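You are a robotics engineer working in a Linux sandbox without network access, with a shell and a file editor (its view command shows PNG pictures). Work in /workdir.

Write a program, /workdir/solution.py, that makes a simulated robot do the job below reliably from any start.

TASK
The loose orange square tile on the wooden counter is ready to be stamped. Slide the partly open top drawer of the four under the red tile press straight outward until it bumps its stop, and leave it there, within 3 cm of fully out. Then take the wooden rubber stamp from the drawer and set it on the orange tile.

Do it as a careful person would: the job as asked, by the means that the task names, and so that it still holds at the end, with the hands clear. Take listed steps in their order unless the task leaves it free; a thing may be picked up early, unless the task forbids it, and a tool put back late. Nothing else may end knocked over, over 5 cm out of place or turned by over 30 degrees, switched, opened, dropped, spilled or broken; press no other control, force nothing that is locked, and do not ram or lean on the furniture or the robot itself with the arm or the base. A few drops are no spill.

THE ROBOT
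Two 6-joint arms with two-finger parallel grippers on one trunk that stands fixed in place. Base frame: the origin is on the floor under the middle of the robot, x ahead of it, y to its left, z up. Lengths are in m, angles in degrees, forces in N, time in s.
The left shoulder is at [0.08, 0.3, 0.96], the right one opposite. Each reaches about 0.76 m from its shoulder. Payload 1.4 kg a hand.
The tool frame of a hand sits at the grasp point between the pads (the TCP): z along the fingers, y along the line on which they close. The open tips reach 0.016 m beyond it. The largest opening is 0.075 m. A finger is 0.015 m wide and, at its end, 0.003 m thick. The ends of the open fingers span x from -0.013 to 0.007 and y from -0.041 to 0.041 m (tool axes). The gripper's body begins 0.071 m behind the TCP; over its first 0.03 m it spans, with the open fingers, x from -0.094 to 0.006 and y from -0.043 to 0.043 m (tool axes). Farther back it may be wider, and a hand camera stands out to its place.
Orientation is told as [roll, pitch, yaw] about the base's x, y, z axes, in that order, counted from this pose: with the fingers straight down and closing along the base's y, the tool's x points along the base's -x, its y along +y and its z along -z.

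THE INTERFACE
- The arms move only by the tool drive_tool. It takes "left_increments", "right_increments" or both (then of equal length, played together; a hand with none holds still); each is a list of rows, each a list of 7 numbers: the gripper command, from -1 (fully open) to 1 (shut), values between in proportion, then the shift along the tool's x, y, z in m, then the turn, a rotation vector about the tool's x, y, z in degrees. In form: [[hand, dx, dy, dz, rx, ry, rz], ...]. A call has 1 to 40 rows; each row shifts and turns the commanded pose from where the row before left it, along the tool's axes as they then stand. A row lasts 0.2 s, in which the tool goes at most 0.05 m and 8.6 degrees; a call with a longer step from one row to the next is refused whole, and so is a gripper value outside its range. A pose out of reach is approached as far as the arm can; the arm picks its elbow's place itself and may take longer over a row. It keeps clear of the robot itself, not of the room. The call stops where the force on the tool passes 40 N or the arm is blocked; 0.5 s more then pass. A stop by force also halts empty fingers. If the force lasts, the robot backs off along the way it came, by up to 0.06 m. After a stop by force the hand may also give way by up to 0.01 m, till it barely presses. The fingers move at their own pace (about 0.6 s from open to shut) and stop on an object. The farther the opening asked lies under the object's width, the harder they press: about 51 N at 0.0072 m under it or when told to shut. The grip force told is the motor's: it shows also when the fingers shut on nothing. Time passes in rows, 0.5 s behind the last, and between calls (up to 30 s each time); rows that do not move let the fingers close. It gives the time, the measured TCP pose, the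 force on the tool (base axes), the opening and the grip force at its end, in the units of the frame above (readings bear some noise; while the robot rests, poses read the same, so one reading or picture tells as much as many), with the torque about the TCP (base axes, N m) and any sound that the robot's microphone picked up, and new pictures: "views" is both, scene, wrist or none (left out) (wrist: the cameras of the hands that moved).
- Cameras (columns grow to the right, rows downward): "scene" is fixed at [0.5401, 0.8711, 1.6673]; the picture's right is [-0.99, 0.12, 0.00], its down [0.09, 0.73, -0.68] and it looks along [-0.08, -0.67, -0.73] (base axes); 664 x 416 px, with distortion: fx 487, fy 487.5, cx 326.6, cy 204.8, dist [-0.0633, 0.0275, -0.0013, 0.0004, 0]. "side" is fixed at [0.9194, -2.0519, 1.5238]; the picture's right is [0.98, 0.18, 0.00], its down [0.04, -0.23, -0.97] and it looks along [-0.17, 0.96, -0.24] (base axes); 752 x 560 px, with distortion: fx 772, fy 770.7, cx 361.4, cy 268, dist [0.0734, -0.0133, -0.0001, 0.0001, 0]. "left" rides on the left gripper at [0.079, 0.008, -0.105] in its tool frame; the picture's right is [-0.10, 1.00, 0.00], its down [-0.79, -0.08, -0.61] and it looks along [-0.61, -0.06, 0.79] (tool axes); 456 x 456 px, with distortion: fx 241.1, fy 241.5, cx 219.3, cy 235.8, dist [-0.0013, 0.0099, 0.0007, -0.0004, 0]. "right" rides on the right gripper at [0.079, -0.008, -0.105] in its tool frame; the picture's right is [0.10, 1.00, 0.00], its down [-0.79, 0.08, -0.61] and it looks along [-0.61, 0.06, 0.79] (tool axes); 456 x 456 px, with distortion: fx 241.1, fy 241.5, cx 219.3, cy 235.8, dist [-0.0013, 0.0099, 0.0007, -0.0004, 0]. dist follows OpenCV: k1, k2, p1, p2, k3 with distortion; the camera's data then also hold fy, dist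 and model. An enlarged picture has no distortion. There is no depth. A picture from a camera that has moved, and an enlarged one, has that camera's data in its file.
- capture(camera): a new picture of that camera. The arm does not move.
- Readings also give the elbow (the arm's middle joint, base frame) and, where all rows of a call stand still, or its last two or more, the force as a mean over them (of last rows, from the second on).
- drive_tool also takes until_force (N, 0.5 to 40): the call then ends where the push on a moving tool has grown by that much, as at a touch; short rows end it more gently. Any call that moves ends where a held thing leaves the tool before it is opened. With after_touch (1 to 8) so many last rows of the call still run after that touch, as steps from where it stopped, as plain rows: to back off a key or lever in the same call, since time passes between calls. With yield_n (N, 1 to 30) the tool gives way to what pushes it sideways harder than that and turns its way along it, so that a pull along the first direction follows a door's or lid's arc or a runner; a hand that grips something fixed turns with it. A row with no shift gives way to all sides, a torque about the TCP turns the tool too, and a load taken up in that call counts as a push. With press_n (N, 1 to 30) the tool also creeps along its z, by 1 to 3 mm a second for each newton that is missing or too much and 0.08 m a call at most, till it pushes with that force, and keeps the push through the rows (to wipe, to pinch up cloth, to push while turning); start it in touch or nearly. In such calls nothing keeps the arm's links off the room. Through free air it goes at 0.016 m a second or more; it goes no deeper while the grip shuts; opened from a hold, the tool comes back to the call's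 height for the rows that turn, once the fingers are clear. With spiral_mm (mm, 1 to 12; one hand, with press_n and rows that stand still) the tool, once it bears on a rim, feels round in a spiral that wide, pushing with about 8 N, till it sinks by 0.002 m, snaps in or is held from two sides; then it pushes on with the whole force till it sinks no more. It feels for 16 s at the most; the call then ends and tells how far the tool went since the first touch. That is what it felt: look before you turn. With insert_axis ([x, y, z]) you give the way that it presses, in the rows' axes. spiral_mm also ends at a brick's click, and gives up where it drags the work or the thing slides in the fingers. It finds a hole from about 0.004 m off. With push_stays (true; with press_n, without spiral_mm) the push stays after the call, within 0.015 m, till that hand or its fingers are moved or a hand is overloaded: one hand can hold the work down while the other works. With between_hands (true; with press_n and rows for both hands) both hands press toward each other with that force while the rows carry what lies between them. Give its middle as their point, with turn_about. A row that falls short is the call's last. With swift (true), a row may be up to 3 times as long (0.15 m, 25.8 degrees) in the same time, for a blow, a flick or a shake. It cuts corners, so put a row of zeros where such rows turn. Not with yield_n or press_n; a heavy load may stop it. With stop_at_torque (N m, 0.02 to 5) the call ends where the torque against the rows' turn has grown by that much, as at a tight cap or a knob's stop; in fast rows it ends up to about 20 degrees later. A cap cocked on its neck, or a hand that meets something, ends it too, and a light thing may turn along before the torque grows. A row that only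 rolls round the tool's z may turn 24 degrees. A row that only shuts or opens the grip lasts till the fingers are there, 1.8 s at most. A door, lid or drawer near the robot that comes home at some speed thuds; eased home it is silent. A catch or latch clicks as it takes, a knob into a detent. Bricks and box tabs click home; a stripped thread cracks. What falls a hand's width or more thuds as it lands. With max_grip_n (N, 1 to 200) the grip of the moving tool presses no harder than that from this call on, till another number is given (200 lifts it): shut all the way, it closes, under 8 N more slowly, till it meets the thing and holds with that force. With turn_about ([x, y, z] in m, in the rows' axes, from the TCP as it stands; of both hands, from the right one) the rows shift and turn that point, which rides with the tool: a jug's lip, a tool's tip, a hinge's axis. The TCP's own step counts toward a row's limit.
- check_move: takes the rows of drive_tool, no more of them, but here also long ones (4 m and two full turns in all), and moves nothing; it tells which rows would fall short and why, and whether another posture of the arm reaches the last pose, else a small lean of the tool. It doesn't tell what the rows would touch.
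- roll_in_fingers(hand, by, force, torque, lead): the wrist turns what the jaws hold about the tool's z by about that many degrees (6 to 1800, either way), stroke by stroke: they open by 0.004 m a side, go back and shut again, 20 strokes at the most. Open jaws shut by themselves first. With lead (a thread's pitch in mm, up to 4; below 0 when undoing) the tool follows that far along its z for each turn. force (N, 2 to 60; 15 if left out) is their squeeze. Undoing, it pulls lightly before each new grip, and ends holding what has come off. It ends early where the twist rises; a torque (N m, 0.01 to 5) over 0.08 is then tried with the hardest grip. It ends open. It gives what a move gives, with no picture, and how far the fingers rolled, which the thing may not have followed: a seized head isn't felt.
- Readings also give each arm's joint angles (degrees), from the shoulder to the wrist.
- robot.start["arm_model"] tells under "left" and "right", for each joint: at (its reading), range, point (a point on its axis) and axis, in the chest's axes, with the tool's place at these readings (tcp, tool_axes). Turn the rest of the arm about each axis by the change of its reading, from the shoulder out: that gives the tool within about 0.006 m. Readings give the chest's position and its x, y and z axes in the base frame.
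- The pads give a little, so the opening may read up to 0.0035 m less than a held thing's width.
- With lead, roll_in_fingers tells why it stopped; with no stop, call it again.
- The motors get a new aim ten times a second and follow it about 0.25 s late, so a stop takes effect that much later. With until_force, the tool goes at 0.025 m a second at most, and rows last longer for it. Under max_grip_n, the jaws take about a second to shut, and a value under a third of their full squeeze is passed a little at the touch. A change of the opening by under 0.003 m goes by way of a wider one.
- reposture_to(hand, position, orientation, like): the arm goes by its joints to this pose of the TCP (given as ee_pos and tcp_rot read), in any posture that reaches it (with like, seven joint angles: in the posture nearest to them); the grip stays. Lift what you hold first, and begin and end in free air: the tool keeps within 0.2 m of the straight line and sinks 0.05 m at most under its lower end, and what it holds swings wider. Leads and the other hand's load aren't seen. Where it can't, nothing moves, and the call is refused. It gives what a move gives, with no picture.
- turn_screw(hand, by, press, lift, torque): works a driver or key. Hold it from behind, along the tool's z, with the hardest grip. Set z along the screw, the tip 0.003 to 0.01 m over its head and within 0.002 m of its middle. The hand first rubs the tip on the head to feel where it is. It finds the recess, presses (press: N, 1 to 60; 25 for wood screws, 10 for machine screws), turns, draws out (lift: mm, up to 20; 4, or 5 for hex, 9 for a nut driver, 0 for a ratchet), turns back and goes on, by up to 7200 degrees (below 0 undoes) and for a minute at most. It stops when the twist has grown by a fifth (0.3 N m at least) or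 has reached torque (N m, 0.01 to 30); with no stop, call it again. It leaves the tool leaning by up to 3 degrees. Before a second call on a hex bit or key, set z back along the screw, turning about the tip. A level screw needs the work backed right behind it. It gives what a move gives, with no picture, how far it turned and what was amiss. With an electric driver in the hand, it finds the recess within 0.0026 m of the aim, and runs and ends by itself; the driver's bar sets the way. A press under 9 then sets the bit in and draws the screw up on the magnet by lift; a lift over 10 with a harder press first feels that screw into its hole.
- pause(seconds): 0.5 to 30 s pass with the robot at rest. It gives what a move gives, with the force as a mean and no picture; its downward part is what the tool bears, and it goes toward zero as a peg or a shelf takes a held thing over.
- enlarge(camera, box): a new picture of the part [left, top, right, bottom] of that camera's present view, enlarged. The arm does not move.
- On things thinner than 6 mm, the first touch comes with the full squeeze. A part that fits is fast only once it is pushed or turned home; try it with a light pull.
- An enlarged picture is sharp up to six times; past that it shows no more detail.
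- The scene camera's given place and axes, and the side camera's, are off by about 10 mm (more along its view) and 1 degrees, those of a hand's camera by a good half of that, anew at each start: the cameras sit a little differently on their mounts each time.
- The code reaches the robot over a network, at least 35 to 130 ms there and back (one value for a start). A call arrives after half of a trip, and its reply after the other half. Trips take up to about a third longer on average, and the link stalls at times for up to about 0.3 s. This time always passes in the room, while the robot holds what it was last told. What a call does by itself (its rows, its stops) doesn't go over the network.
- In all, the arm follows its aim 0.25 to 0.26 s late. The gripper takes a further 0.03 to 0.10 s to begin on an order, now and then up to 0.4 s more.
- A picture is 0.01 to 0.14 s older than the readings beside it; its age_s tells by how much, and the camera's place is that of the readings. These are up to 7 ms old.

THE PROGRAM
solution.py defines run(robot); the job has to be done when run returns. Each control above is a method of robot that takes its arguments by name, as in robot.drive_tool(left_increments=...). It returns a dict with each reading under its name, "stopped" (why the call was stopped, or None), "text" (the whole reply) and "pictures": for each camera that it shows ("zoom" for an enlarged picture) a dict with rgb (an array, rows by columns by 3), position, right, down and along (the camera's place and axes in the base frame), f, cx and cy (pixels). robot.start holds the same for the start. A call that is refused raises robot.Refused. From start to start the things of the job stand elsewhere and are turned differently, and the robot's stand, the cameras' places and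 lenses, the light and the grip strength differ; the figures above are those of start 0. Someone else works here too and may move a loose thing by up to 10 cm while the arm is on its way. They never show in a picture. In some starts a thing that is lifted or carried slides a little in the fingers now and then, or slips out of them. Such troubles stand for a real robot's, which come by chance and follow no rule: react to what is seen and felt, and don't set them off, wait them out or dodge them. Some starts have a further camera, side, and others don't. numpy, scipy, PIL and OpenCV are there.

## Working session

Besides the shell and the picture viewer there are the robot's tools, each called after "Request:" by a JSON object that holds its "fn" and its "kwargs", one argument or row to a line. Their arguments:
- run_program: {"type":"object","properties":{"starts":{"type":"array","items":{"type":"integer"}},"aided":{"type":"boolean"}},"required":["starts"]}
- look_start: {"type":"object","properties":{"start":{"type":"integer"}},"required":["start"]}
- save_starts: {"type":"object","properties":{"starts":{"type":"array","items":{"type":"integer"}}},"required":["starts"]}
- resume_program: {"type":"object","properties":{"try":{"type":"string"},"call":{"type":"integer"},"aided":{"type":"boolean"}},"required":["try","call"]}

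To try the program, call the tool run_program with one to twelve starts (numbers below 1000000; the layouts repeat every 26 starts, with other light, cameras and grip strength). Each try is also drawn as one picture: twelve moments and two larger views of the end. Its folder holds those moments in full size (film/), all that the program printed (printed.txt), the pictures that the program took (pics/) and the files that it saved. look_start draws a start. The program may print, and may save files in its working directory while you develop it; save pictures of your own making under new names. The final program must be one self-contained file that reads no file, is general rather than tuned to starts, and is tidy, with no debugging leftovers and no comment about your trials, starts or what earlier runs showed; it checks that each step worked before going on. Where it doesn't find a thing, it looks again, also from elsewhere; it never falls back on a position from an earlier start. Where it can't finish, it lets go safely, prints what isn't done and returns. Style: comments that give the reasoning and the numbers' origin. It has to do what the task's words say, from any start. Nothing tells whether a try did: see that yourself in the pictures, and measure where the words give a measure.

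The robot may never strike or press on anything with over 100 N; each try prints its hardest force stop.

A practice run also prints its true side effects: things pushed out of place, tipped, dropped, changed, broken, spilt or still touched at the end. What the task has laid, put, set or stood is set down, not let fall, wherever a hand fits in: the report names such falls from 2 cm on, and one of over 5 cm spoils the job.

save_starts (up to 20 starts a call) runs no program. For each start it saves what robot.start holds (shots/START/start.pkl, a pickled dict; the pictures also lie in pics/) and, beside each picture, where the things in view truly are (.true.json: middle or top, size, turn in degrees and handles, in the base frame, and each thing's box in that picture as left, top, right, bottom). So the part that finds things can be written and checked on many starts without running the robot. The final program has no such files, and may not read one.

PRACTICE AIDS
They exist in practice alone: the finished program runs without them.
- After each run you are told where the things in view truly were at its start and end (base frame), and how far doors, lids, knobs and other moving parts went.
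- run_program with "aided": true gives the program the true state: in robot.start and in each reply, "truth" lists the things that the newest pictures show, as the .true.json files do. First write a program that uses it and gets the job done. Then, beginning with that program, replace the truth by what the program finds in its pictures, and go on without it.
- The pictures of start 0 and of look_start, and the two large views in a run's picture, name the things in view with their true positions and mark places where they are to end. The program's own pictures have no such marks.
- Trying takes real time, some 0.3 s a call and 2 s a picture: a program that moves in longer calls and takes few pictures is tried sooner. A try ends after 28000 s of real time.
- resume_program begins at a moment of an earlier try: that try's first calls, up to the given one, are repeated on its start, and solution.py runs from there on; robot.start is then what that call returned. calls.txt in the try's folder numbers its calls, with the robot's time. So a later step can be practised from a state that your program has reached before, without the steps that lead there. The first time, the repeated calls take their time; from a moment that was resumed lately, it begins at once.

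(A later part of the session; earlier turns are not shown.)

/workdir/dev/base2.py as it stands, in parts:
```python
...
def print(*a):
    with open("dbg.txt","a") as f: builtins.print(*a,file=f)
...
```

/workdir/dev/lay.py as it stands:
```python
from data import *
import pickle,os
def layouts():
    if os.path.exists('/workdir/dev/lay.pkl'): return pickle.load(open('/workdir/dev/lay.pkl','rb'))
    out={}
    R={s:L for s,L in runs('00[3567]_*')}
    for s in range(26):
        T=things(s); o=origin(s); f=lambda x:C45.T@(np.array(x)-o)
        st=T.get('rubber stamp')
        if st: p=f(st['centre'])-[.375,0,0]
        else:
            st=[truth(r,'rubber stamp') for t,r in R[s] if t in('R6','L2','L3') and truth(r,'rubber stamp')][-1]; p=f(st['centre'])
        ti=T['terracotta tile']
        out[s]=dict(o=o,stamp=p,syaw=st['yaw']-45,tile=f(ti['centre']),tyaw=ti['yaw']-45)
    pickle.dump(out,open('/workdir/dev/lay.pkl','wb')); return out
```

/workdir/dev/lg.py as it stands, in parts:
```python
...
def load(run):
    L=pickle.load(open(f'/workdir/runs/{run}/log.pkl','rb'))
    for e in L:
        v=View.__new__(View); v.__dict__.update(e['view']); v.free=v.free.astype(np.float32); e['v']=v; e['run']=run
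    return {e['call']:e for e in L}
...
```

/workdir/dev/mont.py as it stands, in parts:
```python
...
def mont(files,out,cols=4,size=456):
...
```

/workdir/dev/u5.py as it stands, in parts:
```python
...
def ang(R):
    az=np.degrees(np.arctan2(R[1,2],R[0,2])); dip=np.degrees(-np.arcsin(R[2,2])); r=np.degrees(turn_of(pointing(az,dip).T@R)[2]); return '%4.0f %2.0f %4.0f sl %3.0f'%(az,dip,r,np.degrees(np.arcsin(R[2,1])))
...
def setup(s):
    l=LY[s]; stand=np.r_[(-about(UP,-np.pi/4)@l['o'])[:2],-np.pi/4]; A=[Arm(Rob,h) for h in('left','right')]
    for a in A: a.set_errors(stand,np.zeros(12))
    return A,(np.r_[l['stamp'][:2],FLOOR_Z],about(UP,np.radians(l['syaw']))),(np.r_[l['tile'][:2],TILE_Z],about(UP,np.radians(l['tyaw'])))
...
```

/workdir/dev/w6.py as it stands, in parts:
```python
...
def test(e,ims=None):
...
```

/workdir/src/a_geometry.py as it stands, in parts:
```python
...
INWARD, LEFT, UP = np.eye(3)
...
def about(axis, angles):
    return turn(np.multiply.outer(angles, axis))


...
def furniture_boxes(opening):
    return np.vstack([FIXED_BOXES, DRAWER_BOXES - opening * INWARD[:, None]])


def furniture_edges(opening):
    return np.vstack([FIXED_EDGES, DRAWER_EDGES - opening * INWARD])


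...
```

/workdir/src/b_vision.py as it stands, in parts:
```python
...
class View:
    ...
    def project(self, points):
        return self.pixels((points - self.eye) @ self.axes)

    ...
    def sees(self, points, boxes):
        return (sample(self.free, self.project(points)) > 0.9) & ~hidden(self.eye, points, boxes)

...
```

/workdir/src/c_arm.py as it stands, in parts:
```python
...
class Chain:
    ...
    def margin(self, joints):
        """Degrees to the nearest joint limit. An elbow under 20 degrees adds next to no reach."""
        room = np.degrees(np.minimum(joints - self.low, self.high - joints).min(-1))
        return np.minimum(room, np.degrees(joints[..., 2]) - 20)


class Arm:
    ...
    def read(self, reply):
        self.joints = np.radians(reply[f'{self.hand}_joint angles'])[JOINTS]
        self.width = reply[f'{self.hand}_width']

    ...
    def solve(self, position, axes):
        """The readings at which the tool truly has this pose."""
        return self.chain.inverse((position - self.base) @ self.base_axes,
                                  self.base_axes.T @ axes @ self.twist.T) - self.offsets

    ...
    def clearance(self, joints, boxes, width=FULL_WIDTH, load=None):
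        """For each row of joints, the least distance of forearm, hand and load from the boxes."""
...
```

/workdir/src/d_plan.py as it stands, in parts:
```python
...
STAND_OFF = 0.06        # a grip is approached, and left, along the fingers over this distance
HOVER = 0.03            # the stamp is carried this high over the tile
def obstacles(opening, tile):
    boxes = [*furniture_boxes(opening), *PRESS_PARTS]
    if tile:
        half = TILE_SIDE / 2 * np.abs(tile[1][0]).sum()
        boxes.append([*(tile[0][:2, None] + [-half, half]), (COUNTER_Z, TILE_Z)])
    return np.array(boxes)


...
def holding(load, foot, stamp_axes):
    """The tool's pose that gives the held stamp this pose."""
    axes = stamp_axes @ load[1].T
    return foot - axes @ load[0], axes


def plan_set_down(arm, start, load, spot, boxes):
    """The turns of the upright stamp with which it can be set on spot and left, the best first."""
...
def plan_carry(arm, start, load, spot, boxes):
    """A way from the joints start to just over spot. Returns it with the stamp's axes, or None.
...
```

```bash
cd /workdir && for s in 2 15; do echo == $s; sed -n '/> close_in/,$p' runs/011_start$s/dbg.txt | grep -v "spot_tile no" | sed 's/stopped in row/row/; s/the force on the tool changed by as much as was asked; the commanded pose now lies on the row.s line, as far along as th/F/' | cut -c1-170; done
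```

```text
== 2
 53.7  > close_in
 56.2   plan_grip az -19 dip 40 roll 158 slant 17 gap 0.017 q [  31.   83.   28.   38.  130. -115.] 
 64.0   look l #30 fit 0.00 d [0 0 0] mm 0.0 deg op  
 64.0   spot_stamp True ov 0.92 mid [0.012 0.024 0.794] tilt 0 yaw 102 TRUE [0.009 0.024 0.795] yaw -76.0 tilt 0 
 66.1   settle l err [-2.8  2.2 -1.5] mm 0.8 deg 
 66.1   look l #32 fit 0.00 d [0 0 0] mm 0.0 deg op  
 66.1   spot_stamp True ov 0.92 mid [0.015 0.026 0.794] tilt 0 yaw 103 TRUE [0.009 0.024 0.795] yaw -76.0 tilt 0 
 68.2   settle l err [0.5 1.3 0.7] mm 0.4 deg 
 69.6  open_to l 0.0253 at [0.015 0.027 0.82 ] az -19 dip 40 roll 158 slant 17 
 72.5  look l #37 fit 0.00 d [0 0 0] mm 0.0 deg op  
 72.5  haul tile False w 0.0253 ov 0.96 mid [-0.005  0.035  0.813] tilt 2 yaw 106 TRUE [-0.009  0.035  0.814] yaw -76.0 tilt 1 
 72.5  > carry
 79.8   look l #40 fit 0.63 d [-8 -8  5] mm 1.0 deg op  
 79.8   spot_tile [0.054 0.142 0.921] TRUE [0.051 0.143 0.915] yaw 93.0 tilt 0 
 79.8   haul tile True w 0.0253 ov 0.93 mid [0.044 0.135 0.994] tilt 1 yaw 120 TRUE [0.045 0.138 0.991] yaw -62.0 tilt 2 
 79.8  > lower
 82.3   settle l err [-0.3  0.6 -0.3] mm 0.5 deg 
 83.7   STOP call 42 row 4 (left hand): F [[4.2, -2.4, 0.3]]
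 83.7   slide l [-0.    -0.    -0.019] -> [0.051 0.143 0.994] F [4.2, -2.4, 0.3] 
 85.8   slide l [-0.    -0.    -0.015] -> [0.05  0.143 0.986] F [1.2, -0.7, 1.7] 
 87.4   slide l [-0.    -0.    -0.008] -> [0.052 0.144 0.985] F [3.3, -3.4, 3.0] 
 88.6  > leave_stamp
 92.2  > seek_stamp
 99.5   look l #49 fit 0.64 d [0 5 1] mm 0.5 deg op  
 99.5   spot_tile [0.054 0.14  0.921] TRUE [0.052 0.142 0.915] yaw 93.0 tilt 0 
 99.5   spot_stamp False ov 0.62  TRUE [0.049 0.141 0.956] yaw -82.0 tilt 0 
103.1   look l #51 fit 0.61 d [2 1 1] mm 0.4 deg op  
103.1   spot_stamp False ov 0.44  TRUE [0.049 0.141 0.956] yaw -82.0 tilt 0 
105.8   look l #53 fit 0.66 d [-3  2 -2] mm 0.2 deg op  
105.8   spot_stamp False ov 0.00  TRUE [0.049 0.141 0.956] yaw -82.0 tilt 0 
108.9   look l #55 fit 0.66 d [ 7 -3  2] mm 0.4 deg op  
108.9   spot_stamp False ov 0.00  TRUE [0.049 0.141 0.956] yaw -82.0 tilt 0 
111.9   look l #57 fit 0.75 d [-4 -2  3] mm 1.5 deg op  
111.9   spot_stamp False ov 0.00  TRUE [0.049 0.141 0.956] yaw -82.0 tilt 0 
117.0   look l #59 fit 0.64 d [-1  3 -4] mm 1.5 deg op  
117.0   spot_tile [0.054 0.14  0.921] TRUE [0.052 0.142 0.915] yaw 93.0 tilt 0 
117.0   spot_stamp True ov 0.83 mid [0.081 0.049 0.94 ] tilt 107 yaw -82 TRUE [0.049 0.141 0.956] yaw -82.0 tilt 0 
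117.0  > close_in
119.3   plan_grip az -70 dip 42 roll 13 slant 10 gap 0.011 q [  9.  61.  35.  40.  78. -26.] 
122.7   look l #62 fit 0.64 d [ 1  5 -2] mm 0.5 deg op  
122.7   spot_stamp True ov 0.81 mid [0.049 0.14  0.957] tilt 0 yaw 100 TRUE [0.048 0.139 0.956] yaw -79.0 tilt 0 
122.7   plan_grip az 5 dip 20 roll -0 slant -0 gap 0.051 q [ 24.  51.  52.  43. 153.  48.] 
129.6   look l #64 fit 0.61 d [-3 -3 -2] mm 0.7 deg op  
129.6   spot_stamp True ov 0.83 mid [0.047 0.138 0.957] tilt 0 yaw 76 TRUE [0.048 0.139 0.956] yaw -79.0 tilt 0 
131.6   settle l err [-2.1  0.8 -1.1] mm 0.6 deg 
131.6   look l #66 fit 0.63 d [-7  1  2] mm 0.6 deg op  
131.6   spot_stamp True ov 0.83 mid [0.044 0.139 0.957] tilt 0 yaw 67 TRUE [0.048 0.139 0.956] yaw -79.0 tilt 0 
135.7   settle l err [ 0.3  1.  -0.5] mm 0.3 deg 
137.0  open_to l 0.0257 at [0.039 0.14  0.976] az 5 dip 20 roll 0 slant 0 
140.0  look l #73 fit 0.54 d [ 4  5 -2] mm 0.3 deg op  
140.0  haul tile False w 0.0257 ov 0.87 mid [0.021 0.142 0.971] tilt 3 yaw 70 TRUE [0.025 0.138 0.972] yaw -78.0 tilt 0 
140.0  > carry
143.0   look l #76 fit 0.50 d [ 0 -6 -1] mm 0.3 deg op  
143.0   haul tile False w 0.0257 ov 0.74 mid [0.052 0.136 0.985] tilt 1 yaw 66 TRUE [0.054 0.136 0.985] yaw -83.0 tilt 3 
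146.6   look l #79 fit 0.55 d [ 1 -3 -1] mm 0.5 deg op  
146.6   haul tile False w 0.0257 ov 0.71 mid [0.056 0.137 1.036] tilt 0 yaw 60 TRUE [0.057 0.139 1.037] yaw -89.0 tilt 3 
150.1   look l #82 fit 0.49 d [1 0 1] mm 0.3 deg op  
150.1   spot_tile [0.063 0.136 0.921] TRUE [0.053 0.141 0.915] yaw 93.0 tilt 0 
150.1   haul tile True w 0.0257 ov 0.71 mid [-0.015  0.139  1.036] tilt 0 yaw 60 TRUE [-0.013  0.142  1.038] yaw -90.0 tilt 3 
154.6   look l #85 fit 0.49 d [-1 -2  0] mm 0.3 deg op  
154.6   haul tile False w 0.0257 ov 0.69 mid [0.06  0.136 0.988] tilt 0 yaw 65 TRUE [0.061 0.14  0.989] yaw -84.0 tilt 3 
158.4   look l #88 fit 0.64 d [-3  2  2] mm 0.9 deg op  
158.4   haul tile False w 0.0257 ov 0.83 mid [0.061 0.209 1.034] tilt 1 yaw 70 TRUE [0.065 0.21  1.034] yaw -80.0 tilt 2 
164.6   look l #91 fit 0.59 d [ 0  5 -1] mm 0.7 deg op  
164.6   haul tile False w 0.0257 ov 0.70 mid [0.064 0.073 1.042] tilt 1 yaw 40 TRUE [0.071 0.072 1.042] yaw -109.0 tilt 3 
164.6   plan_carry None 
164.6  > put_back
183.7   > lower
185.0    settle l err [ 0.  -1.7  2.4] mm 0.6 deg 
186.3    STOP call 96 row 3 (left hand): F [[-5.6, 3.7, -1.7]]
186.3    slide l [-0.    -0.    -0.021] -> [0.041 0.141 0.988] F [-5.6, 3.7, -1.7] 
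187.5    STOP call 97 row 3 (left hand): F [[-4.7, 2.2, -2.3]]
187.5    slide l [-0.    -0.    -0.017] -> [0.041 0.141 0.988] F [-4.7, 2.2, -2.3] 
188.7  > leave_stamp
192.2  > seek_stamp
196.8   look l #102 fit 0.63 d [ 4 -2  3] mm 0.4 deg op  
196.8   spot_tile [0.055 0.139 0.921] TRUE [0.053 0.141 0.915] yaw 93.0 tilt 0 
196.8   spot_stamp False ov 0.61  TRUE [0.05  0.136 0.956] yaw -78.0 tilt 0 
200.3   look l #104 fit 0.60 d [3 0 2] mm 0.4 deg op  
200.3   spot_stamp False ov 0.00  TRUE [0.05  0.136 0.956] yaw -78.0 tilt 0 
203.1   look l #106 fit 0.68 d [ 0  2 -2] mm 0.2 deg op  
203.1   spot_stamp False ov 0.00  TRUE [0.05  0.136 0.956] yaw -78.0 tilt 0 
206.4   look l #108 fit 0.67 d [ 6 -3  2] mm 0.6 deg op  
206.4   spot_stamp False ov 0.00  TRUE [0.05  0.136 0.956] yaw -78.0 tilt 0 
209.4   look l #110 fit 0.75 d [-4 -4 11] mm 4.3 deg op  
209.4   spot_stamp False ov 0.00  TRUE [0.05  0.136 0.956] yaw -78.0 tilt 0 
214.7   look l #112 fit 0.62 d [ -3   5 -10] mm 4.0 deg op  
214.7   spot_tile [0.055 0.137 0.921] TRUE [0.053 0.141 0.915] yaw 93.0 tilt 0 
214.7   spot_stamp True ov 0.75 mid [0.05  0.132 0.957] tilt 0 yaw 103 TRUE [0.05  0.136 0.956] yaw -78.0 tilt 0 
214.7  look r #113 fit 0.61 d [ 1 -1  2] mm 0.5 deg op 0.472 
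== 15
 50.6  > close_in
 53.0   plan_grip az -3 dip 30 roll 0 slant 0 gap 0.009 q [ 20.  77.  32.  31. 138.  41.] 
 56.8   look l #29 fit 0.58 d [ 3  1 -2] mm 0.7 deg op  
 56.8   spot_stamp True ov 0.85 mid [-0.004  0.129  0.794] tilt 0 yaw 32 TRUE [-0.008  0.13   0.795] yaw 32.0 tilt 0 
 58.6   settle l err [-0.3 -0.2  1.4] mm 0.2 deg 
 58.6   look l #31 fit 0.57 d [-3 -1  1] mm 0.3 deg op  
 58.6   spot_stamp True ov 0.81 mid [-0.002  0.13   0.794] tilt 0 yaw 35 TRUE [-0.008  0.13   0.795] yaw 32.0 tilt 0 
 63.4   settle l err [-0.4  1.6  0.3] mm 0.5 deg 
 64.8  open_to l 0.0252 at [-0.008  0.131  0.818] az -3 dip 30 roll 0 slant 0 
 67.5  look l #39 fit 0.54 d [1 0 0] mm 0.4 deg op  
 67.5  haul tile False w 0.0252 ov 0.84 mid [-0.027  0.136  0.808] tilt 1 yaw 35 TRUE [-0.031  0.138  0.809] yaw 31.0 tilt 0 
 67.5  > carry
 67.5   plan_carry None 
 67.5  > put_back
 69.2   > lower
 70.5    settle l err [1.9 0.1 0.1] mm 0.3 deg 
 71.9    STOP call 42 row 4 (left hand): F [[-4.8, 1.9, 0.5]]
 71.9    slide l [-0.    -0.    -0.019] -> [-0.007  0.131  0.83 ] F [-4.8, 1.9, 0.5] 
 72.8    STOP call 43 row 2 (left hand): F [[7.6, -3.4, -1.1]]
 72.8    slide l [-0.    -0.    -0.016] -> [-0.006  0.132  0.829] F [7.6, -3.4, -1.1] 
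 74.0  > leave_stamp
 78.1  > seek_stamp
 81.9   look l #48 fit 0.62 d [-3 -1  1] mm 0.4 deg op  
 81.9   spot_stamp True ov 0.91 mid [-0.007  0.127  0.794] tilt 0 yaw 31 TRUE [-0.007  0.131  0.795] yaw 31.0 tilt 0 
 81.9  > close_in
 84.3   plan_grip az -4 dip 30 roll 0 slant 0 gap 0.009 q [ 19.  75.  38.  27. 138.  40.] 
 88.2   look l #51 fit 0.60 d [ 3 -2 -1] mm 0.5 deg op  
 88.2   spot_stamp True ov 0.83 mid [-0.005  0.128  0.794] tilt 0 yaw 32 TRUE [-0.007  0.131  0.795] yaw 31.0 tilt 0 
 90.0   settle l err [-2.3 -0.5 -0.3] mm 0.6 deg 
 90.0   look l #53 fit 0.56 d [-4  1  1] mm 0.2 deg op  
 90.0   spot_stamp True ov 0.81 mid [-0.007  0.129  0.794] tilt 0 yaw 33 TRUE [-0.007  0.131  0.795] yaw 31.0 tilt 0 
 91.9   settle l err [-0.5  0.6  0.9] mm 0.2 deg 
 93.5  open_to l 0.0257 at [-0.012  0.13   0.815] az -4 dip 30 roll 0 slant 0 
 96.3  look l #58 fit 0.53 d [ 2  1 -2] mm 0.1 deg op  
 96.3  haul tile False w 0.0257 ov 0.86 mid [-0.028  0.136  0.807] tilt 3 yaw 37 TRUE [-0.03   0.138  0.807] yaw 32.0 tilt 1 
 96.3  > carry
 96.3   plan_carry None 
 96.3  > put_back
 98.0   > lower
100.5    settle l err [ 0.4 -0.1 -2.2] mm 0.3 deg 
101.7    STOP call 62 row 3 (left hand): F [[-2.6, 1.4, -0.4]]
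101.7    slide l [-0.    -0.    -0.017] -> [-0.011  0.133  0.823] F [-2.6, 1.4, -0.4] 
102.9    STOP call 63 row 3 (left hand): F [[-9.4, 3.0, 0.2]]
102.9    slide l [-0.    -0.    -0.014] -> [-0.01   0.132  0.825] F [-9.4, 3.0, 0.2] 
104.0  > leave_stamp
107.7  > seek_stamp
111.3   look l #68 fit 0.62 d [ 0 -1  2] mm 0.4 deg op  
111.3   spot_stamp True ov 0.90 mid [-0.006  0.127  0.794] tilt 0 yaw 32 TRUE [-0.007  0.13   0.795] yaw 32.0 tilt 0 
111.3  > close_in
113.6   plan_grip az -3 dip 30 roll 0 slant 0 gap 0.009 q [ 19.  77.  33.  31. 138.  42.] 
117.6   look l #71 fit 0.60 d [ 4 -1 -2] mm 0.3 deg op  
117.6   spot_stamp True ov 0.84 mid [-0.004  0.128  0.794] tilt 0 yaw 32 TRUE [-0.007  0.13   0.795] yaw 32.0 tilt 0 
119.3   settle l err [-0.7  1.9  0.1] mm 0.3 deg 
119.3   look l #73 fit 0.57 d [-1  0  2] mm 0.3 deg op  
119.3   spot_stamp True ov 0.81 mid [-0.001  0.129  0.794] tilt 0 yaw 35 TRUE [-0.007  0.13   0.795] yaw 32.0 tilt 0 
126.3   settle l err [-1.1  2.  -6.7] mm 1.1 deg 
127.8  open_to l 0.0246 at [-0.007  0.133  0.806] az -2 dip 30 roll 2 slant 1 
130.8  look l #83 fit 0.60 d [-3  2 -2] mm 0.4 deg op  
130.8  haul tile False w 0.0246 ov 0.78 mid [-0.029  0.132  0.815] tilt 5 yaw 42 TRUE [-0.034  0.136  0.816] yaw 31.0 tilt 3 
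130.8  > carry
130.8   plan_carry None 
130.8  > put_back
132.4   > lower
133.7    settle l err [-0.2  0.  -0.1] mm 0.2 deg 
134.9    STOP call 86 row 3 (left hand): F [[-6.3, 3.3, -0.1]]
134.9    slide l [-0.    -0.    -0.019] -> [-0.01   0.135  0.819] F [-6.3, 3.3, -0.1] 
136.1  > leave_stamp
140.3  > seek_stamp
144.0   look l #91 fit 0.62 d [ 3 -2  1] mm 0.3 deg op  
144.0   spot_stamp True ov 0.91 mid [-0.006  0.129  0.794] tilt 0 yaw 27 TRUE [-0.007  0.132  0.795] yaw 25.0 tilt 0 
144.0  > close_in
146.3   plan_grip az -3 dip 30 roll 0 slant 0 gap 0.009 q [ 19.  75.  37.  29. 138.  42.] 
150.4   look l #94 fit 0.61 d [3 2 0] mm 0.1 deg op  
150.4   spot_stamp True ov 0.83 mid [-0.004  0.131  0.794] tilt 0 yaw 26 TRUE [-0.007  0.132  0.795] yaw 25.0 tilt 0 
152.1   settle l err [-2.5  2.3  1.3] mm 0.6 deg 
152.1   look l #96 fit 0.56 d [-3 -2  1] mm 0.1 deg op  
152.1   spot_stamp True ov 0.81 mid [-0.003  0.131  0.794] tilt 0 yaw 27 TRUE [-0.007  0.132  0.795] yaw 25.0 tilt 0 
154.0   settle l err [ 0.7  0.9 -0.8] mm 0.4 deg 
155.3  open_to l 0.0249 at [-0.007  0.132  0.814] az -3 dip 30 roll 0 slant 0 
158.3  look l #101 fit 0.54 d [ 2  1 -1] mm 0.3 deg op  
158.3  haul tile False w 0.0249 ov 0.86 mid [-0.028  0.138  0.806] tilt 1 yaw 27 TRUE [-0.032  0.14   0.807] yaw 26.0 tilt 1 
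158.3  > carry
166.9   look l #104 fit 0.52 d [-3 -2 -2] mm 0.7 deg op  
166.9   spot_tile [0.154 0.215 0.921] TRUE [0.147 0.225 0.915] yaw 21.0 tilt 0 
166.9   haul tile True w 0.0249 ov 0.64 mid [0.145 0.219 0.981] tilt 1 yaw -10 TRUE [0.143 0.223 0.985] yaw -12.0 tilt 1 
166.9  > lower
173.6   settle l err [-0.2 -1.1  4.6] mm 0.6 deg 
175.0   STOP call 111 row 4 (left hand): F [[7.6, 0.1, 1.2]]
175.0   slide l [-0.    -0.    -0.024] -> [0.152 0.216 0.972] F [7.6, 0.1, 1.2] 
176.2   STOP call 112 row 3 (left hand): F [[7.0, 0.3, 2.1]]
176.2   slide l [-0.    -0.    -0.005] -> [0.153 0.217 0.972] F [7.0, 0.3, 2.1] 
177.4  > leave_stamp
181.5  > seek_stamp
183.3   look l #117 fit 0.61 d [-1  2  2] mm 0.5 deg op  
183.3   spot_tile [0.15  0.221 0.921] TRUE [0.149 0.223 0.915] yaw 21.0 tilt 0 
183.3   spot_stamp True ov 0.77 mid [0.154 0.216 0.957] tilt 0 yaw 169 TRUE [0.155 0.219 0.956] yaw -11.0 tilt 0 
183.3  look r #118 fit 0.60 d [ 2 -2  1] mm 0.0 deg op 0.472 
```

```bash
cd /workdir/dev && cat > w8.py <<'EOF'
from w6 import *
ims=[]
for a in sys.argv[1:]:
    run,cs=a.split(':'); L=load(run)
    for c in map(int,cs.split(',')):
        e=L[c]; v=e['v']; im=bgr(v).copy()
        for ed in furniture_edges(e['opening']):
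            p=np.linspace(*ed,60); p=p[v.sees(p,furniture_boxes(e['opening']))]
            for q in v.project(p): cv2.circle(im,tuple(q.round().astype(int)),0,(0,255,0))
        ims.append(im); n=len(ims); print(run,c,v.eye,test(e,ims))
        if len(ims)==n: ims.append(im*0)
mont(ims,'v.png',4,456)
EOF
python w8.py 011_start2:49,59,102,110,76 011_start15:117
```

```text
011_start2 49 [-0.081  0.332  1.141]  T[ 2 -2] SNone 0.62/0.40 0.5s
011_start2 59 [-0.057  0.367  1.11 ]  T[ 2 -2] S[ 32 -89 -16]-32LYING 0.84/0.84 0.5s
011_start2 102 [-0.085  0.324  1.151]  T[ 2 -3] SNone 0.62/0.43 0.5s
011_start2 110 [-0.259  0.127  0.98 ]  TNone SNone 0.00/0.00 0.0s
011_start2 76 [-0.075  0.143  0.969]  TNone
011_start15 117 [-0.047  0.381  1.092]  T[ 1 -2] S[-1 -3  1]0 0.77/0.55 0.7s
```

View /workdir/dev/v.png

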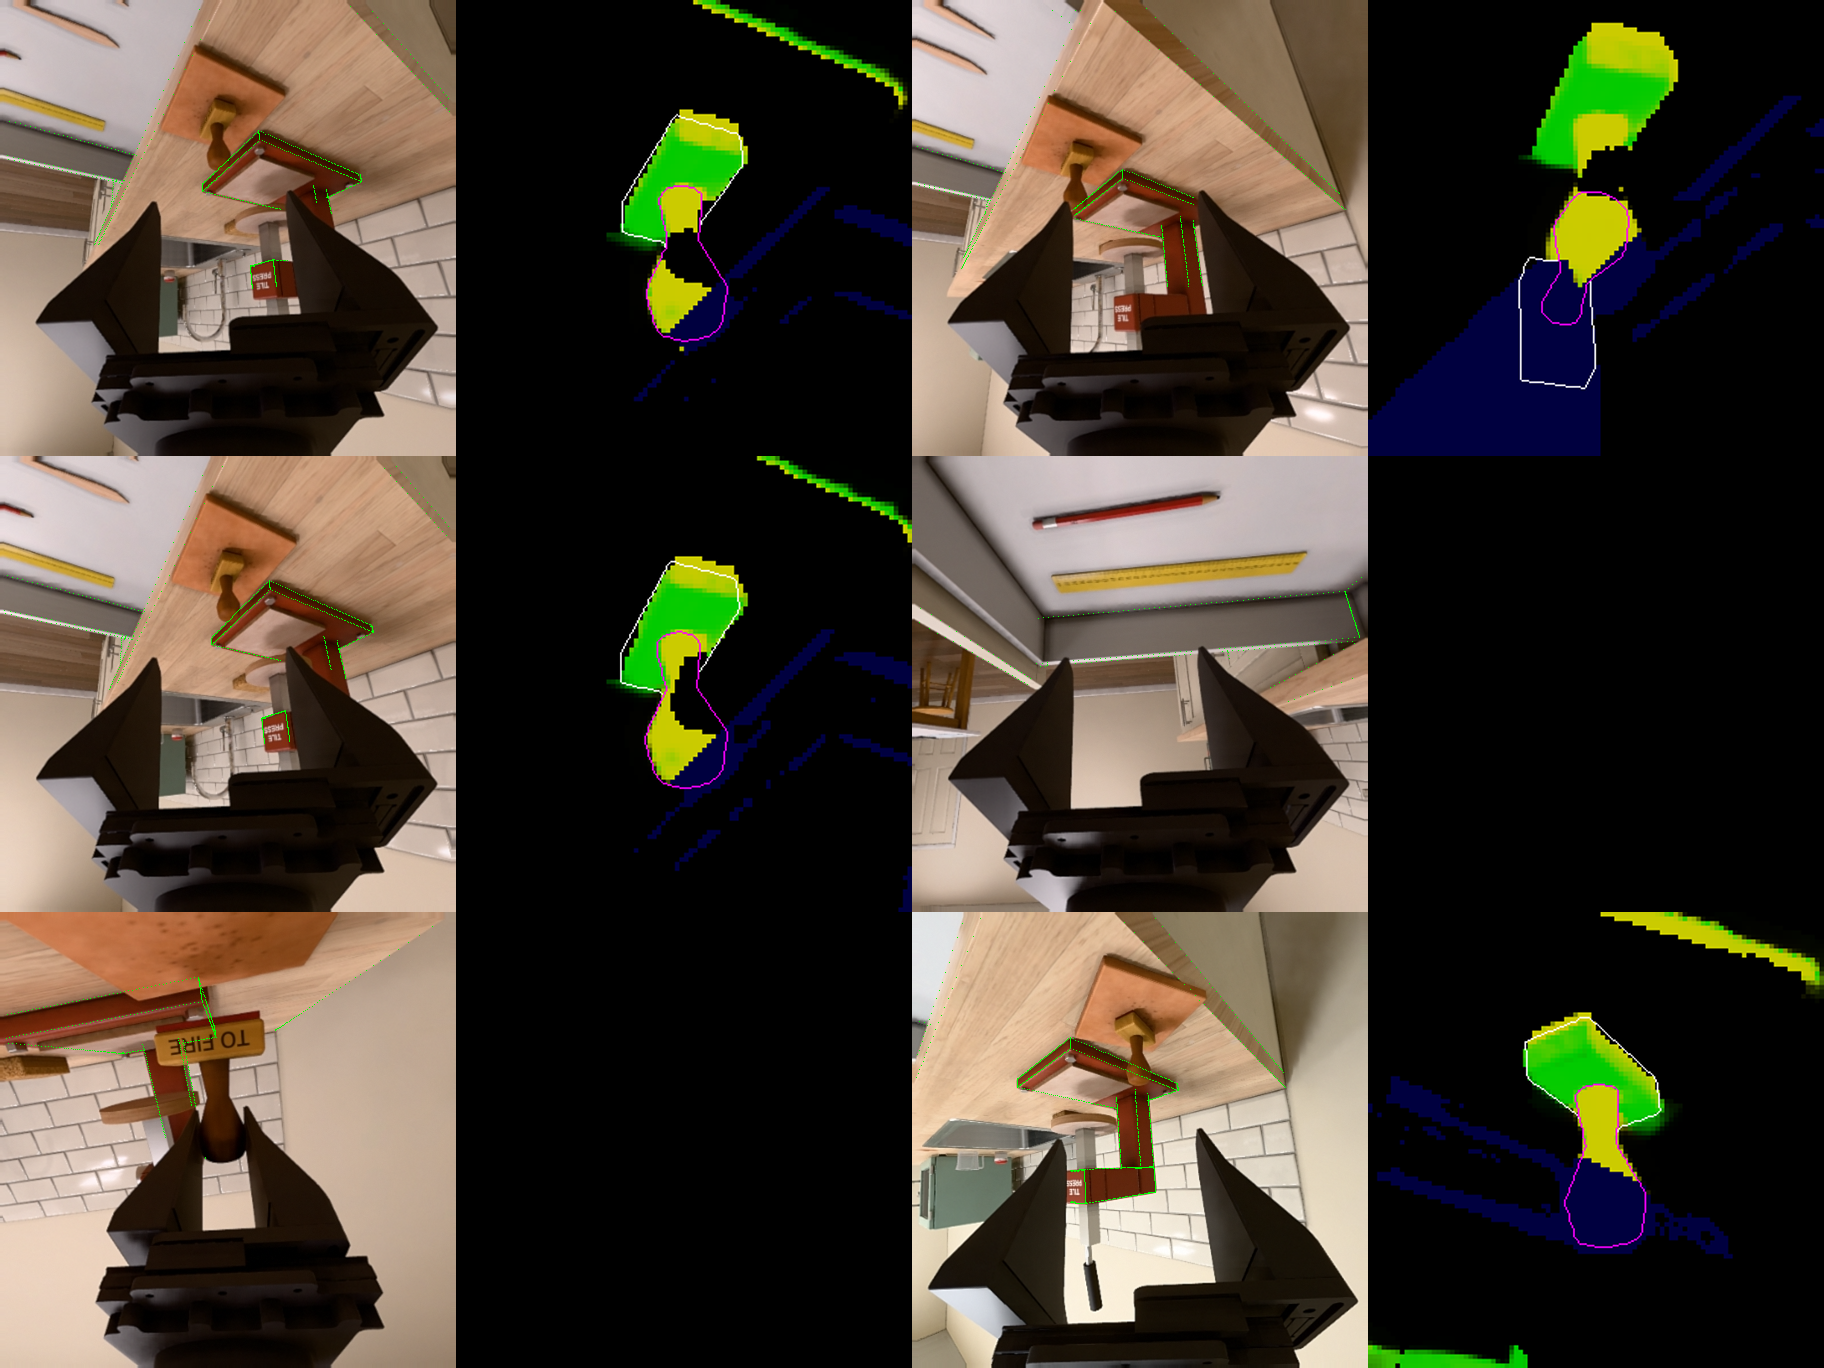

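```bash
cd /workdir && cat > dev/sh.sh <<'EOF'
#!/bin/sh
# sh.sh run [from]
echo "== $1"; sed -n "/${2:-> close_in}/,\$p" /workdir/runs/$1/dbg.txt | grep -v "spot_tile no" | sed 's/stopped in row/row/; s/the force on the tool changed by as much as was asked; the commanded pose now lies on the row.s line, as far along as th*/F/; s/  */ /g' | cut -c1-${3:-150}
EOF
chmod +x dev/sh.sh; dev/sh.sh 011_start8 '> carry'; dev/sh.sh 011_start25 '> carry'; cat dev/u5.py
```

```text
== 011_start8
 74.8 > carry
 85.0 look l #42 fit 0.49 d [-3 -8 5] mm 0.3 deg op 
 85.0 spot_tile [0.182 0.22 0.921] TRUE [0.174 0.223 0.915] yaw -198.0 tilt 0 
 85.0 haul tile True w 0.0246 ov 0.74 mid [0.173 0.209 0.997] tilt 1 yaw 125 TRUE [0.175 0.213 0.995] yaw 132.0 tilt 11 
 85.0 > lower
 88.5 settle l err [-0.5 0.3 1.2] mm 0.1 deg 
 90.3 STOP call 45 row 6 (left hand): F [[7.9, -0.4, 1.2]]
 90.3 slide l [-0. -0. -0.02] -> [0.181 0.221 0.994] F [7.9, -0.4, 1.2] 
 92.6 slide l [-0. -0. -0.017] -> [0.184 0.22 0.988] F [5.3, -0.7, 3.5] 
 94.4 slide l [-0. -0. -0.01] -> [0.185 0.218 0.987] F [4.0, -1.3, 3.3] 
 95.5 > leave_stamp
 99.1 > seek_stamp
106.3 look l #52 fit 0.62 d [-2 2 -6] mm 0.4 deg op 
106.3 spot_tile [0.178 0.219 0.921] TRUE [0.178 0.223 0.915] yaw -198.0 tilt 0 
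106.3 spot_stamp False ov 0.68 TRUE [0.196 0.216 0.956] yaw 127.0 tilt 0 
110.3 look l #54 fit 0.61 d [4 1 2] mm 0.4 deg op 
110.3 spot_stamp False ov 0.00 TRUE [0.196 0.216 0.956] yaw 127.0 tilt 0 
112.9 look l #56 fit 0.65 d [-1 3 -2] mm 0.5 deg op 
112.9 spot_stamp False ov 0.00 TRUE [0.196 0.216 0.956] yaw 127.0 tilt 0 
116.1 look l #58 fit 0.66 d [ 3 -5 2] mm 0.4 deg op 
116.1 spot_stamp False ov 0.00 TRUE [0.196 0.216 0.956] yaw 127.0 tilt 0 
118.8 look l #60 fit 0.72 d [ 0 2 -3] mm 0.2 deg op 
118.8 spot_stamp False ov 0.00 TRUE [0.196 0.216 0.956] yaw 127.0 tilt 0 
124.0 look l #62 fit 0.60 d [-6 -1 2] mm 0.8 deg op 
124.0 spot_tile [0.178 0.219 0.921] TRUE [0.178 0.223 0.915] yaw -198.0 tilt 0 
124.0 spot_stamp True ov 0.69 mid [0.197 0.213 0.957] tilt 0 yaw 122 TRUE [0.196 0.216 0.956] yaw 127.0 tilt 0 
124.0 look r #63 fit 0.61 d [ 1 -2 1] mm 0.4 deg op 0.474 
== 011_start25
 68.0 > carry
 77.7 look l #40 fit 0.60 d [-6 -1 -1] mm 0.7 deg op 
 77.7 spot_tile [0.08 0.227 0.921] TRUE [0.073 0.231 0.915] yaw -93.0 tilt 0 
 77.7 haul tile True w 0.0251 ov 0.86 mid [0.069 0.224 0.989] tilt 2 yaw 14 TRUE [0.07 0.227 0.99 ] yaw 15.0 tilt 4 
 77.7 > lower
 79.8 settle l err [-1.7 2.3 0.2] mm 0.4 deg 
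 82.3 slide l [-0. -0. -0.019] -> [0.076 0.228 0.977] F [1.7, -0.4, 1.1] 
 83.7 slide l [-0. -0. -0.008] -> [0.076 0.226 0.974] F [2.6, -0.3, 3.5] 
 84.9 slide l [-0. -0. -0.005] -> [0.078 0.225 0.972] F [2.5, -0.1, 3.6] 
 86.0 > leave_stamp
 89.5 > seek_stamp
 92.3 look l #49 fit 0.62 d [3 1 2] mm 0.5 deg op 
 92.3 spot_tile [0.075 0.226 0.921] TRUE [0.073 0.23 0.915] yaw -93.0 tilt 0 
 92.3 spot_stamp True ov 0.71 mid [0.086 0.223 0.957] tilt 0 yaw 21 TRUE [0.087 0.225 0.956] yaw 15.0 tilt 0 
 92.3 look r #50 fit 0.62 d [-1 0 1] mm 0.3 deg op 0.476 
import sys,time; sys.path.insert(0,'/workdir/dev')
from lay import layouts,start
exec(open('/workdir/solution.py').read().split('# ---- development hooks')[0])
np.set_printoptions(precision=3,suppress=True,linewidth=220)
def ang(R):
    az=np.degrees(np.arctan2(R[1,2],R[0,2])); dip=np.degrees(-np.arcsin(R[2,2])); r=np.degrees(turn_of(pointing(az,dip).T@R)[2]); return '%4.0f %2.0f %4.0f sl %3.0f'%(az,dip,r,np.degrees(np.arcsin(R[2,1])))
class Rob: start=start(0)
LY=layouts()
def setup(s):
    l=LY[s]; stand=np.r_[(-about(UP,-np.pi/4)@l['o'])[:2],-np.pi/4]; A=[Arm(Rob,h) for h in('left','right')]
    for a in A: a.set_errors(stand,np.zeros(12))
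    return A,(np.r_[l['stamp'][:2],FLOOR_Z],about(UP,np.radians(l['syaw']))),(np.r_[l['tile'][:2],TILE_Z],about(UP,np.radians(l['tyaw'])))
if __name__=='__main__':
  for s in LY:
    (L,R),stamp,tile=setup(s); t=time.time(); B=obstacles(.475,tile)
    pl=plan_pull(R,.1,obstacles(.1,tile)); ax=plan_grip(L,stamp,tile[0],B); txt='%2d pull %s %5.2f'%(s,ang(pl[0]),pl[1])
    if ax is not None:
        p=knob_grip(stamp,ax); q=L.solve(p,ax); load=(stamp[0]-p)@ax,ax.T@stamp[1]; path,g=plan_carry(L,L.solve(*lifted(p,ax)),load,tile[0],B); P=holding(load,tile[0],g)
        txt+=' | grip %s gap %2.0f mg %2.0f rank %d | place %s gap %2.0f mg %2.0f path %d'%(ang(ax),1000*L.clearance(q[None],B,KNOB_WIDTH)[0],L.chain.margin(q),np.abs(knob_grips(L,stamp,B)-ax).sum((1,2)).argmin(),ang(P[1]),1000*L.clearance(L.solve(*P)[None],B,KNOB_WIDTH)[0],L.chain.margin(L.solve(*P)),len(path))
    print(txt,'%.1fs'%(time.time()-t))
```

```bash
cd /workdir && cat > dev/u6.py <<'EOF'
exec(open('/workdir/dev/u5.py').read().split("if __name__")[0])
import pickle
(L,R),stamp,tile=setup(15); B=obstacles(.475,tile)
for e in pickle.load(open('/workdir/runs/011_start15/log.pkl','rb')):
    if e['load'] is not None:
        q=L.solve(*e['pose']); load=e['load']; spot=e['tile'][0]
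        sa=about(UP,np.radians(np.arange(0,360,5))); P=holding(load,spot,sa)
        m=[L.chain.margin(L.solve(P[0]+sh,P[1])).max() for sh in(0,HOVER*UP,-STAND_OFF*P[1][...,2])]
        print(e['call'],spot,'gap',L.clearance(q[None],B,.026,load),'margins',np.round(m),len(plan_set_down(L,q,load,spot,B)),plan_carry(L,q,load,spot,B) is not None)
        i=L.chain.margin(L.solve(*P)).argmax(); print(np.degrees(L.solve(*P)[i]),ang(P[1][i]))
print(np.degrees(L.chain.low),np.degrees(L.chain.high),L.base)
EOF
python dev/u6.py; python dev/u5.py
```

```text
39 [0.152 0.222 0.921] gap [0.013] margins [21.  7. 45.] 3 True
[-5.616 55.949 41.43  22.86  90.979  0.081]  -38 30    0 sl   0
58 [0.152 0.222 0.921] gap [0.011] margins [22.  8. 45.] 4 True
[-5.19  55.814 41.642 22.683 92.641  1.332]  -37 30    0 sl   0
83 [0.152 0.222 0.921] gap [0.018] margins [23. 11. 46.] 5 True
[-5.492 55.733 43.212 21.588 91.541 -0.143]  -38 31    1 sl   1
101 [0.152 0.222 0.921] gap [0.011] margins [21.  7. 45.] 4 True
[-6.002 56.269 41.164 22.687 88.941 -1.068]  -40 30    0 sl   0
104 [0.152 0.222 0.921] gap [0.024] margins [21.  7. 45.] 4 True
[-6.002 56.269 41.164 22.687 88.941 -1.068]  -40 30    0 sl   0
[-148.  -88.    2.  -88.    2. -118.] [173. 118. 175.  88. 178. 118.] [-0.63   0.483  0.   ]
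 0 pull   12 29   96 sl  60  0.00 | grip  -11 30  -22 sl -19 gap 22 mg  8 rank 0 | place   20 30  -22 sl -19 gap 33 mg 36 path 35 0.6s
 1 pull   12 29   96 sl  60  0.00 | grip    2 35    0 sl   0 gap 29 mg 30 rank 0 | place   20 35    0 sl   0 gap 46 mg 34 path 29 1.3s
 2 pull    0 25   90 sl  65  0.00 | grip  -16 45  165 sl  11 gap 20 mg  3 rank 0 | place    0 45  165 sl  11 gap 44 mg 15 path 23 0.7s
 3 pull    0 25   90 sl  65  0.04 | grip  -16 40    0 sl   0 gap 43 mg 11 rank 0 | place  -30 40   -0 sl   0 gap 49 mg 25 path 32 0.9s
 4 pull    0 25   90 sl  65  0.00 | grip  -31 45  142 sl  25 gap 15 mg  6 rank 0 | place   -5 45  142 sl  25 gap 37 mg 16 path 27 0.5s
 5 pull   12 29   96 sl  60  0.00 | grip  -15 35   -0 sl   0 gap 30 mg 42 rank 0 | place    0 35    0 sl   0 gap 41 mg 43 path 29 1.2s
 6 pull   12 29   96 sl  60  0.00 | grip  -52 45   -0 sl   0 gap 25 mg 34 rank 0 | place  -20 45    0 sl   0 gap 49 mg 51 path 25 0.7s
 7 pull   12 29   96 sl  60  0.00 | grip   -5 50   -0 sl   0 gap 29 mg 52 rank 3 | place  -25 50   -0 sl   0 gap 49 mg 27 path 28 2.8s
 8 pull    0 25   90 sl  65  0.00 | grip  -35 45  142 sl  25 gap 19 mg  3 rank 0 | place   -5 45  142 sl  25 gap 37 mg  9 path 29 0.5s
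 9 pull    0 25   90 sl  65  0.00 | grip  -37 45    0 sl   0 gap 47 mg 53 rank 0 | place  -25 45   -0 sl   0 gap 49 mg 39 path 25 1.2s
10 pull    0 25   90 sl  65  0.00 | grip    4 45   -0 sl   0 gap 26 mg 23 rank 0 | place  -15 45    0 sl   0 gap 49 mg 31 path 25 1.7s
11 pull   12 29   96 sl  60  0.00 | grip   24 40   -0 sl  -0 gap 15 mg 20 rank 864 | place  -10 40   -0 sl  -0 gap 49 mg 26 path 34 3.2s
12 pull    0 25   90 sl  65  0.00 | grip   -1 45    0 sl   0 gap 35 mg 16 rank 0 | place  -50 45   -0 sl   0 gap 49 mg 22 path 28 1.3s
13 pull    0 25   90 sl  65  0.00 | grip    2 40  180 sl   0 gap 26 mg  8 rank 0 | place   15 40  180 sl   0 gap 27 mg  8 path 28 1.0s
14 pull    0 25   90 sl  65 -0.02 | grip    6 50    0 sl   0 gap 23 mg 14 rank 0 | place  -35 50    0 sl   0 gap 49 mg 23 path 29 1.2s
15 pull  -23 28   79 sl  60  0.02 | grip   -3 30    0 sl   0 gap 10 mg 19 rank 15 | place  -30 30    0 sl   0 gap 31 mg 24 path 26 0.7s
16 pull   12 29   96 sl  60  0.00 | grip  -49 35   -0 sl  -0 gap 30 mg 68 rank 0 | place  -20 35   -0 sl  -0 gap 41 mg 62 path 30 1.1s
17 pull    0 25   90 sl  65 -0.02 | grip    3 45  173 sl   5 gap 30 mg  8 rank 0 | place   20 45  173 sl   5 gap 40 mg 12 path 30 0.8s
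18 pull    0 25   90 sl  65 -0.02 | grip  -57 45    0 sl   0 gap 23 mg 51 rank 0 | place  -35 45    0 sl   0 gap 49 mg 50 path 21 0.9s
19 pull    0 25   90 sl  65  0.00 | grip    4 40 -180 sl   0 gap 26 mg 18 rank 6 | place   20 40 -180 sl   0 gap 35 mg 10 path 34 1.5s
20 pull   12 29   96 sl  60  0.00 | grip   19 40  180 sl   0 gap 23 mg 25 rank 0 | place   15 40  180 sl   0 gap 35 mg  7 path 24 1.8s
21 pull    0 25   90 sl  65  0.04 | grip   17 40    0 sl   0 gap 17 mg 27 rank 543 | place  -25 40    0 sl   0 gap 49 mg 26 path 35 2.2s
22 pull    0 25   90 sl  65  0.00 | grip   -3 35   -0 sl  -0 gap 24 mg 13 rank 0 | place  -30 35    0 sl  -0 gap 50 mg 25 path 20 0.9s
23 pull    0 25   90 sl  65  0.00 | grip    4 50  180 sl   0 gap 29 mg 14 rank 0 | place   10 50  180 sl   0 gap 49 mg  7 path 32 1.4s
24 pull    0 25   90 sl  65  0.00 | grip   -8 40  180 sl   0 gap 26 mg  6 rank 0 | place    5 40  180 sl   0 gap 30 mg  6 path 21 0.9s
25 pull  -23 28   79 sl  60  0.02 | grip  -48 25  -38 sl -33 gap 21 mg 12 rank 0 | place  -15 25  -38 sl -33 gap 38 mg 58 path 23 0.3s
```

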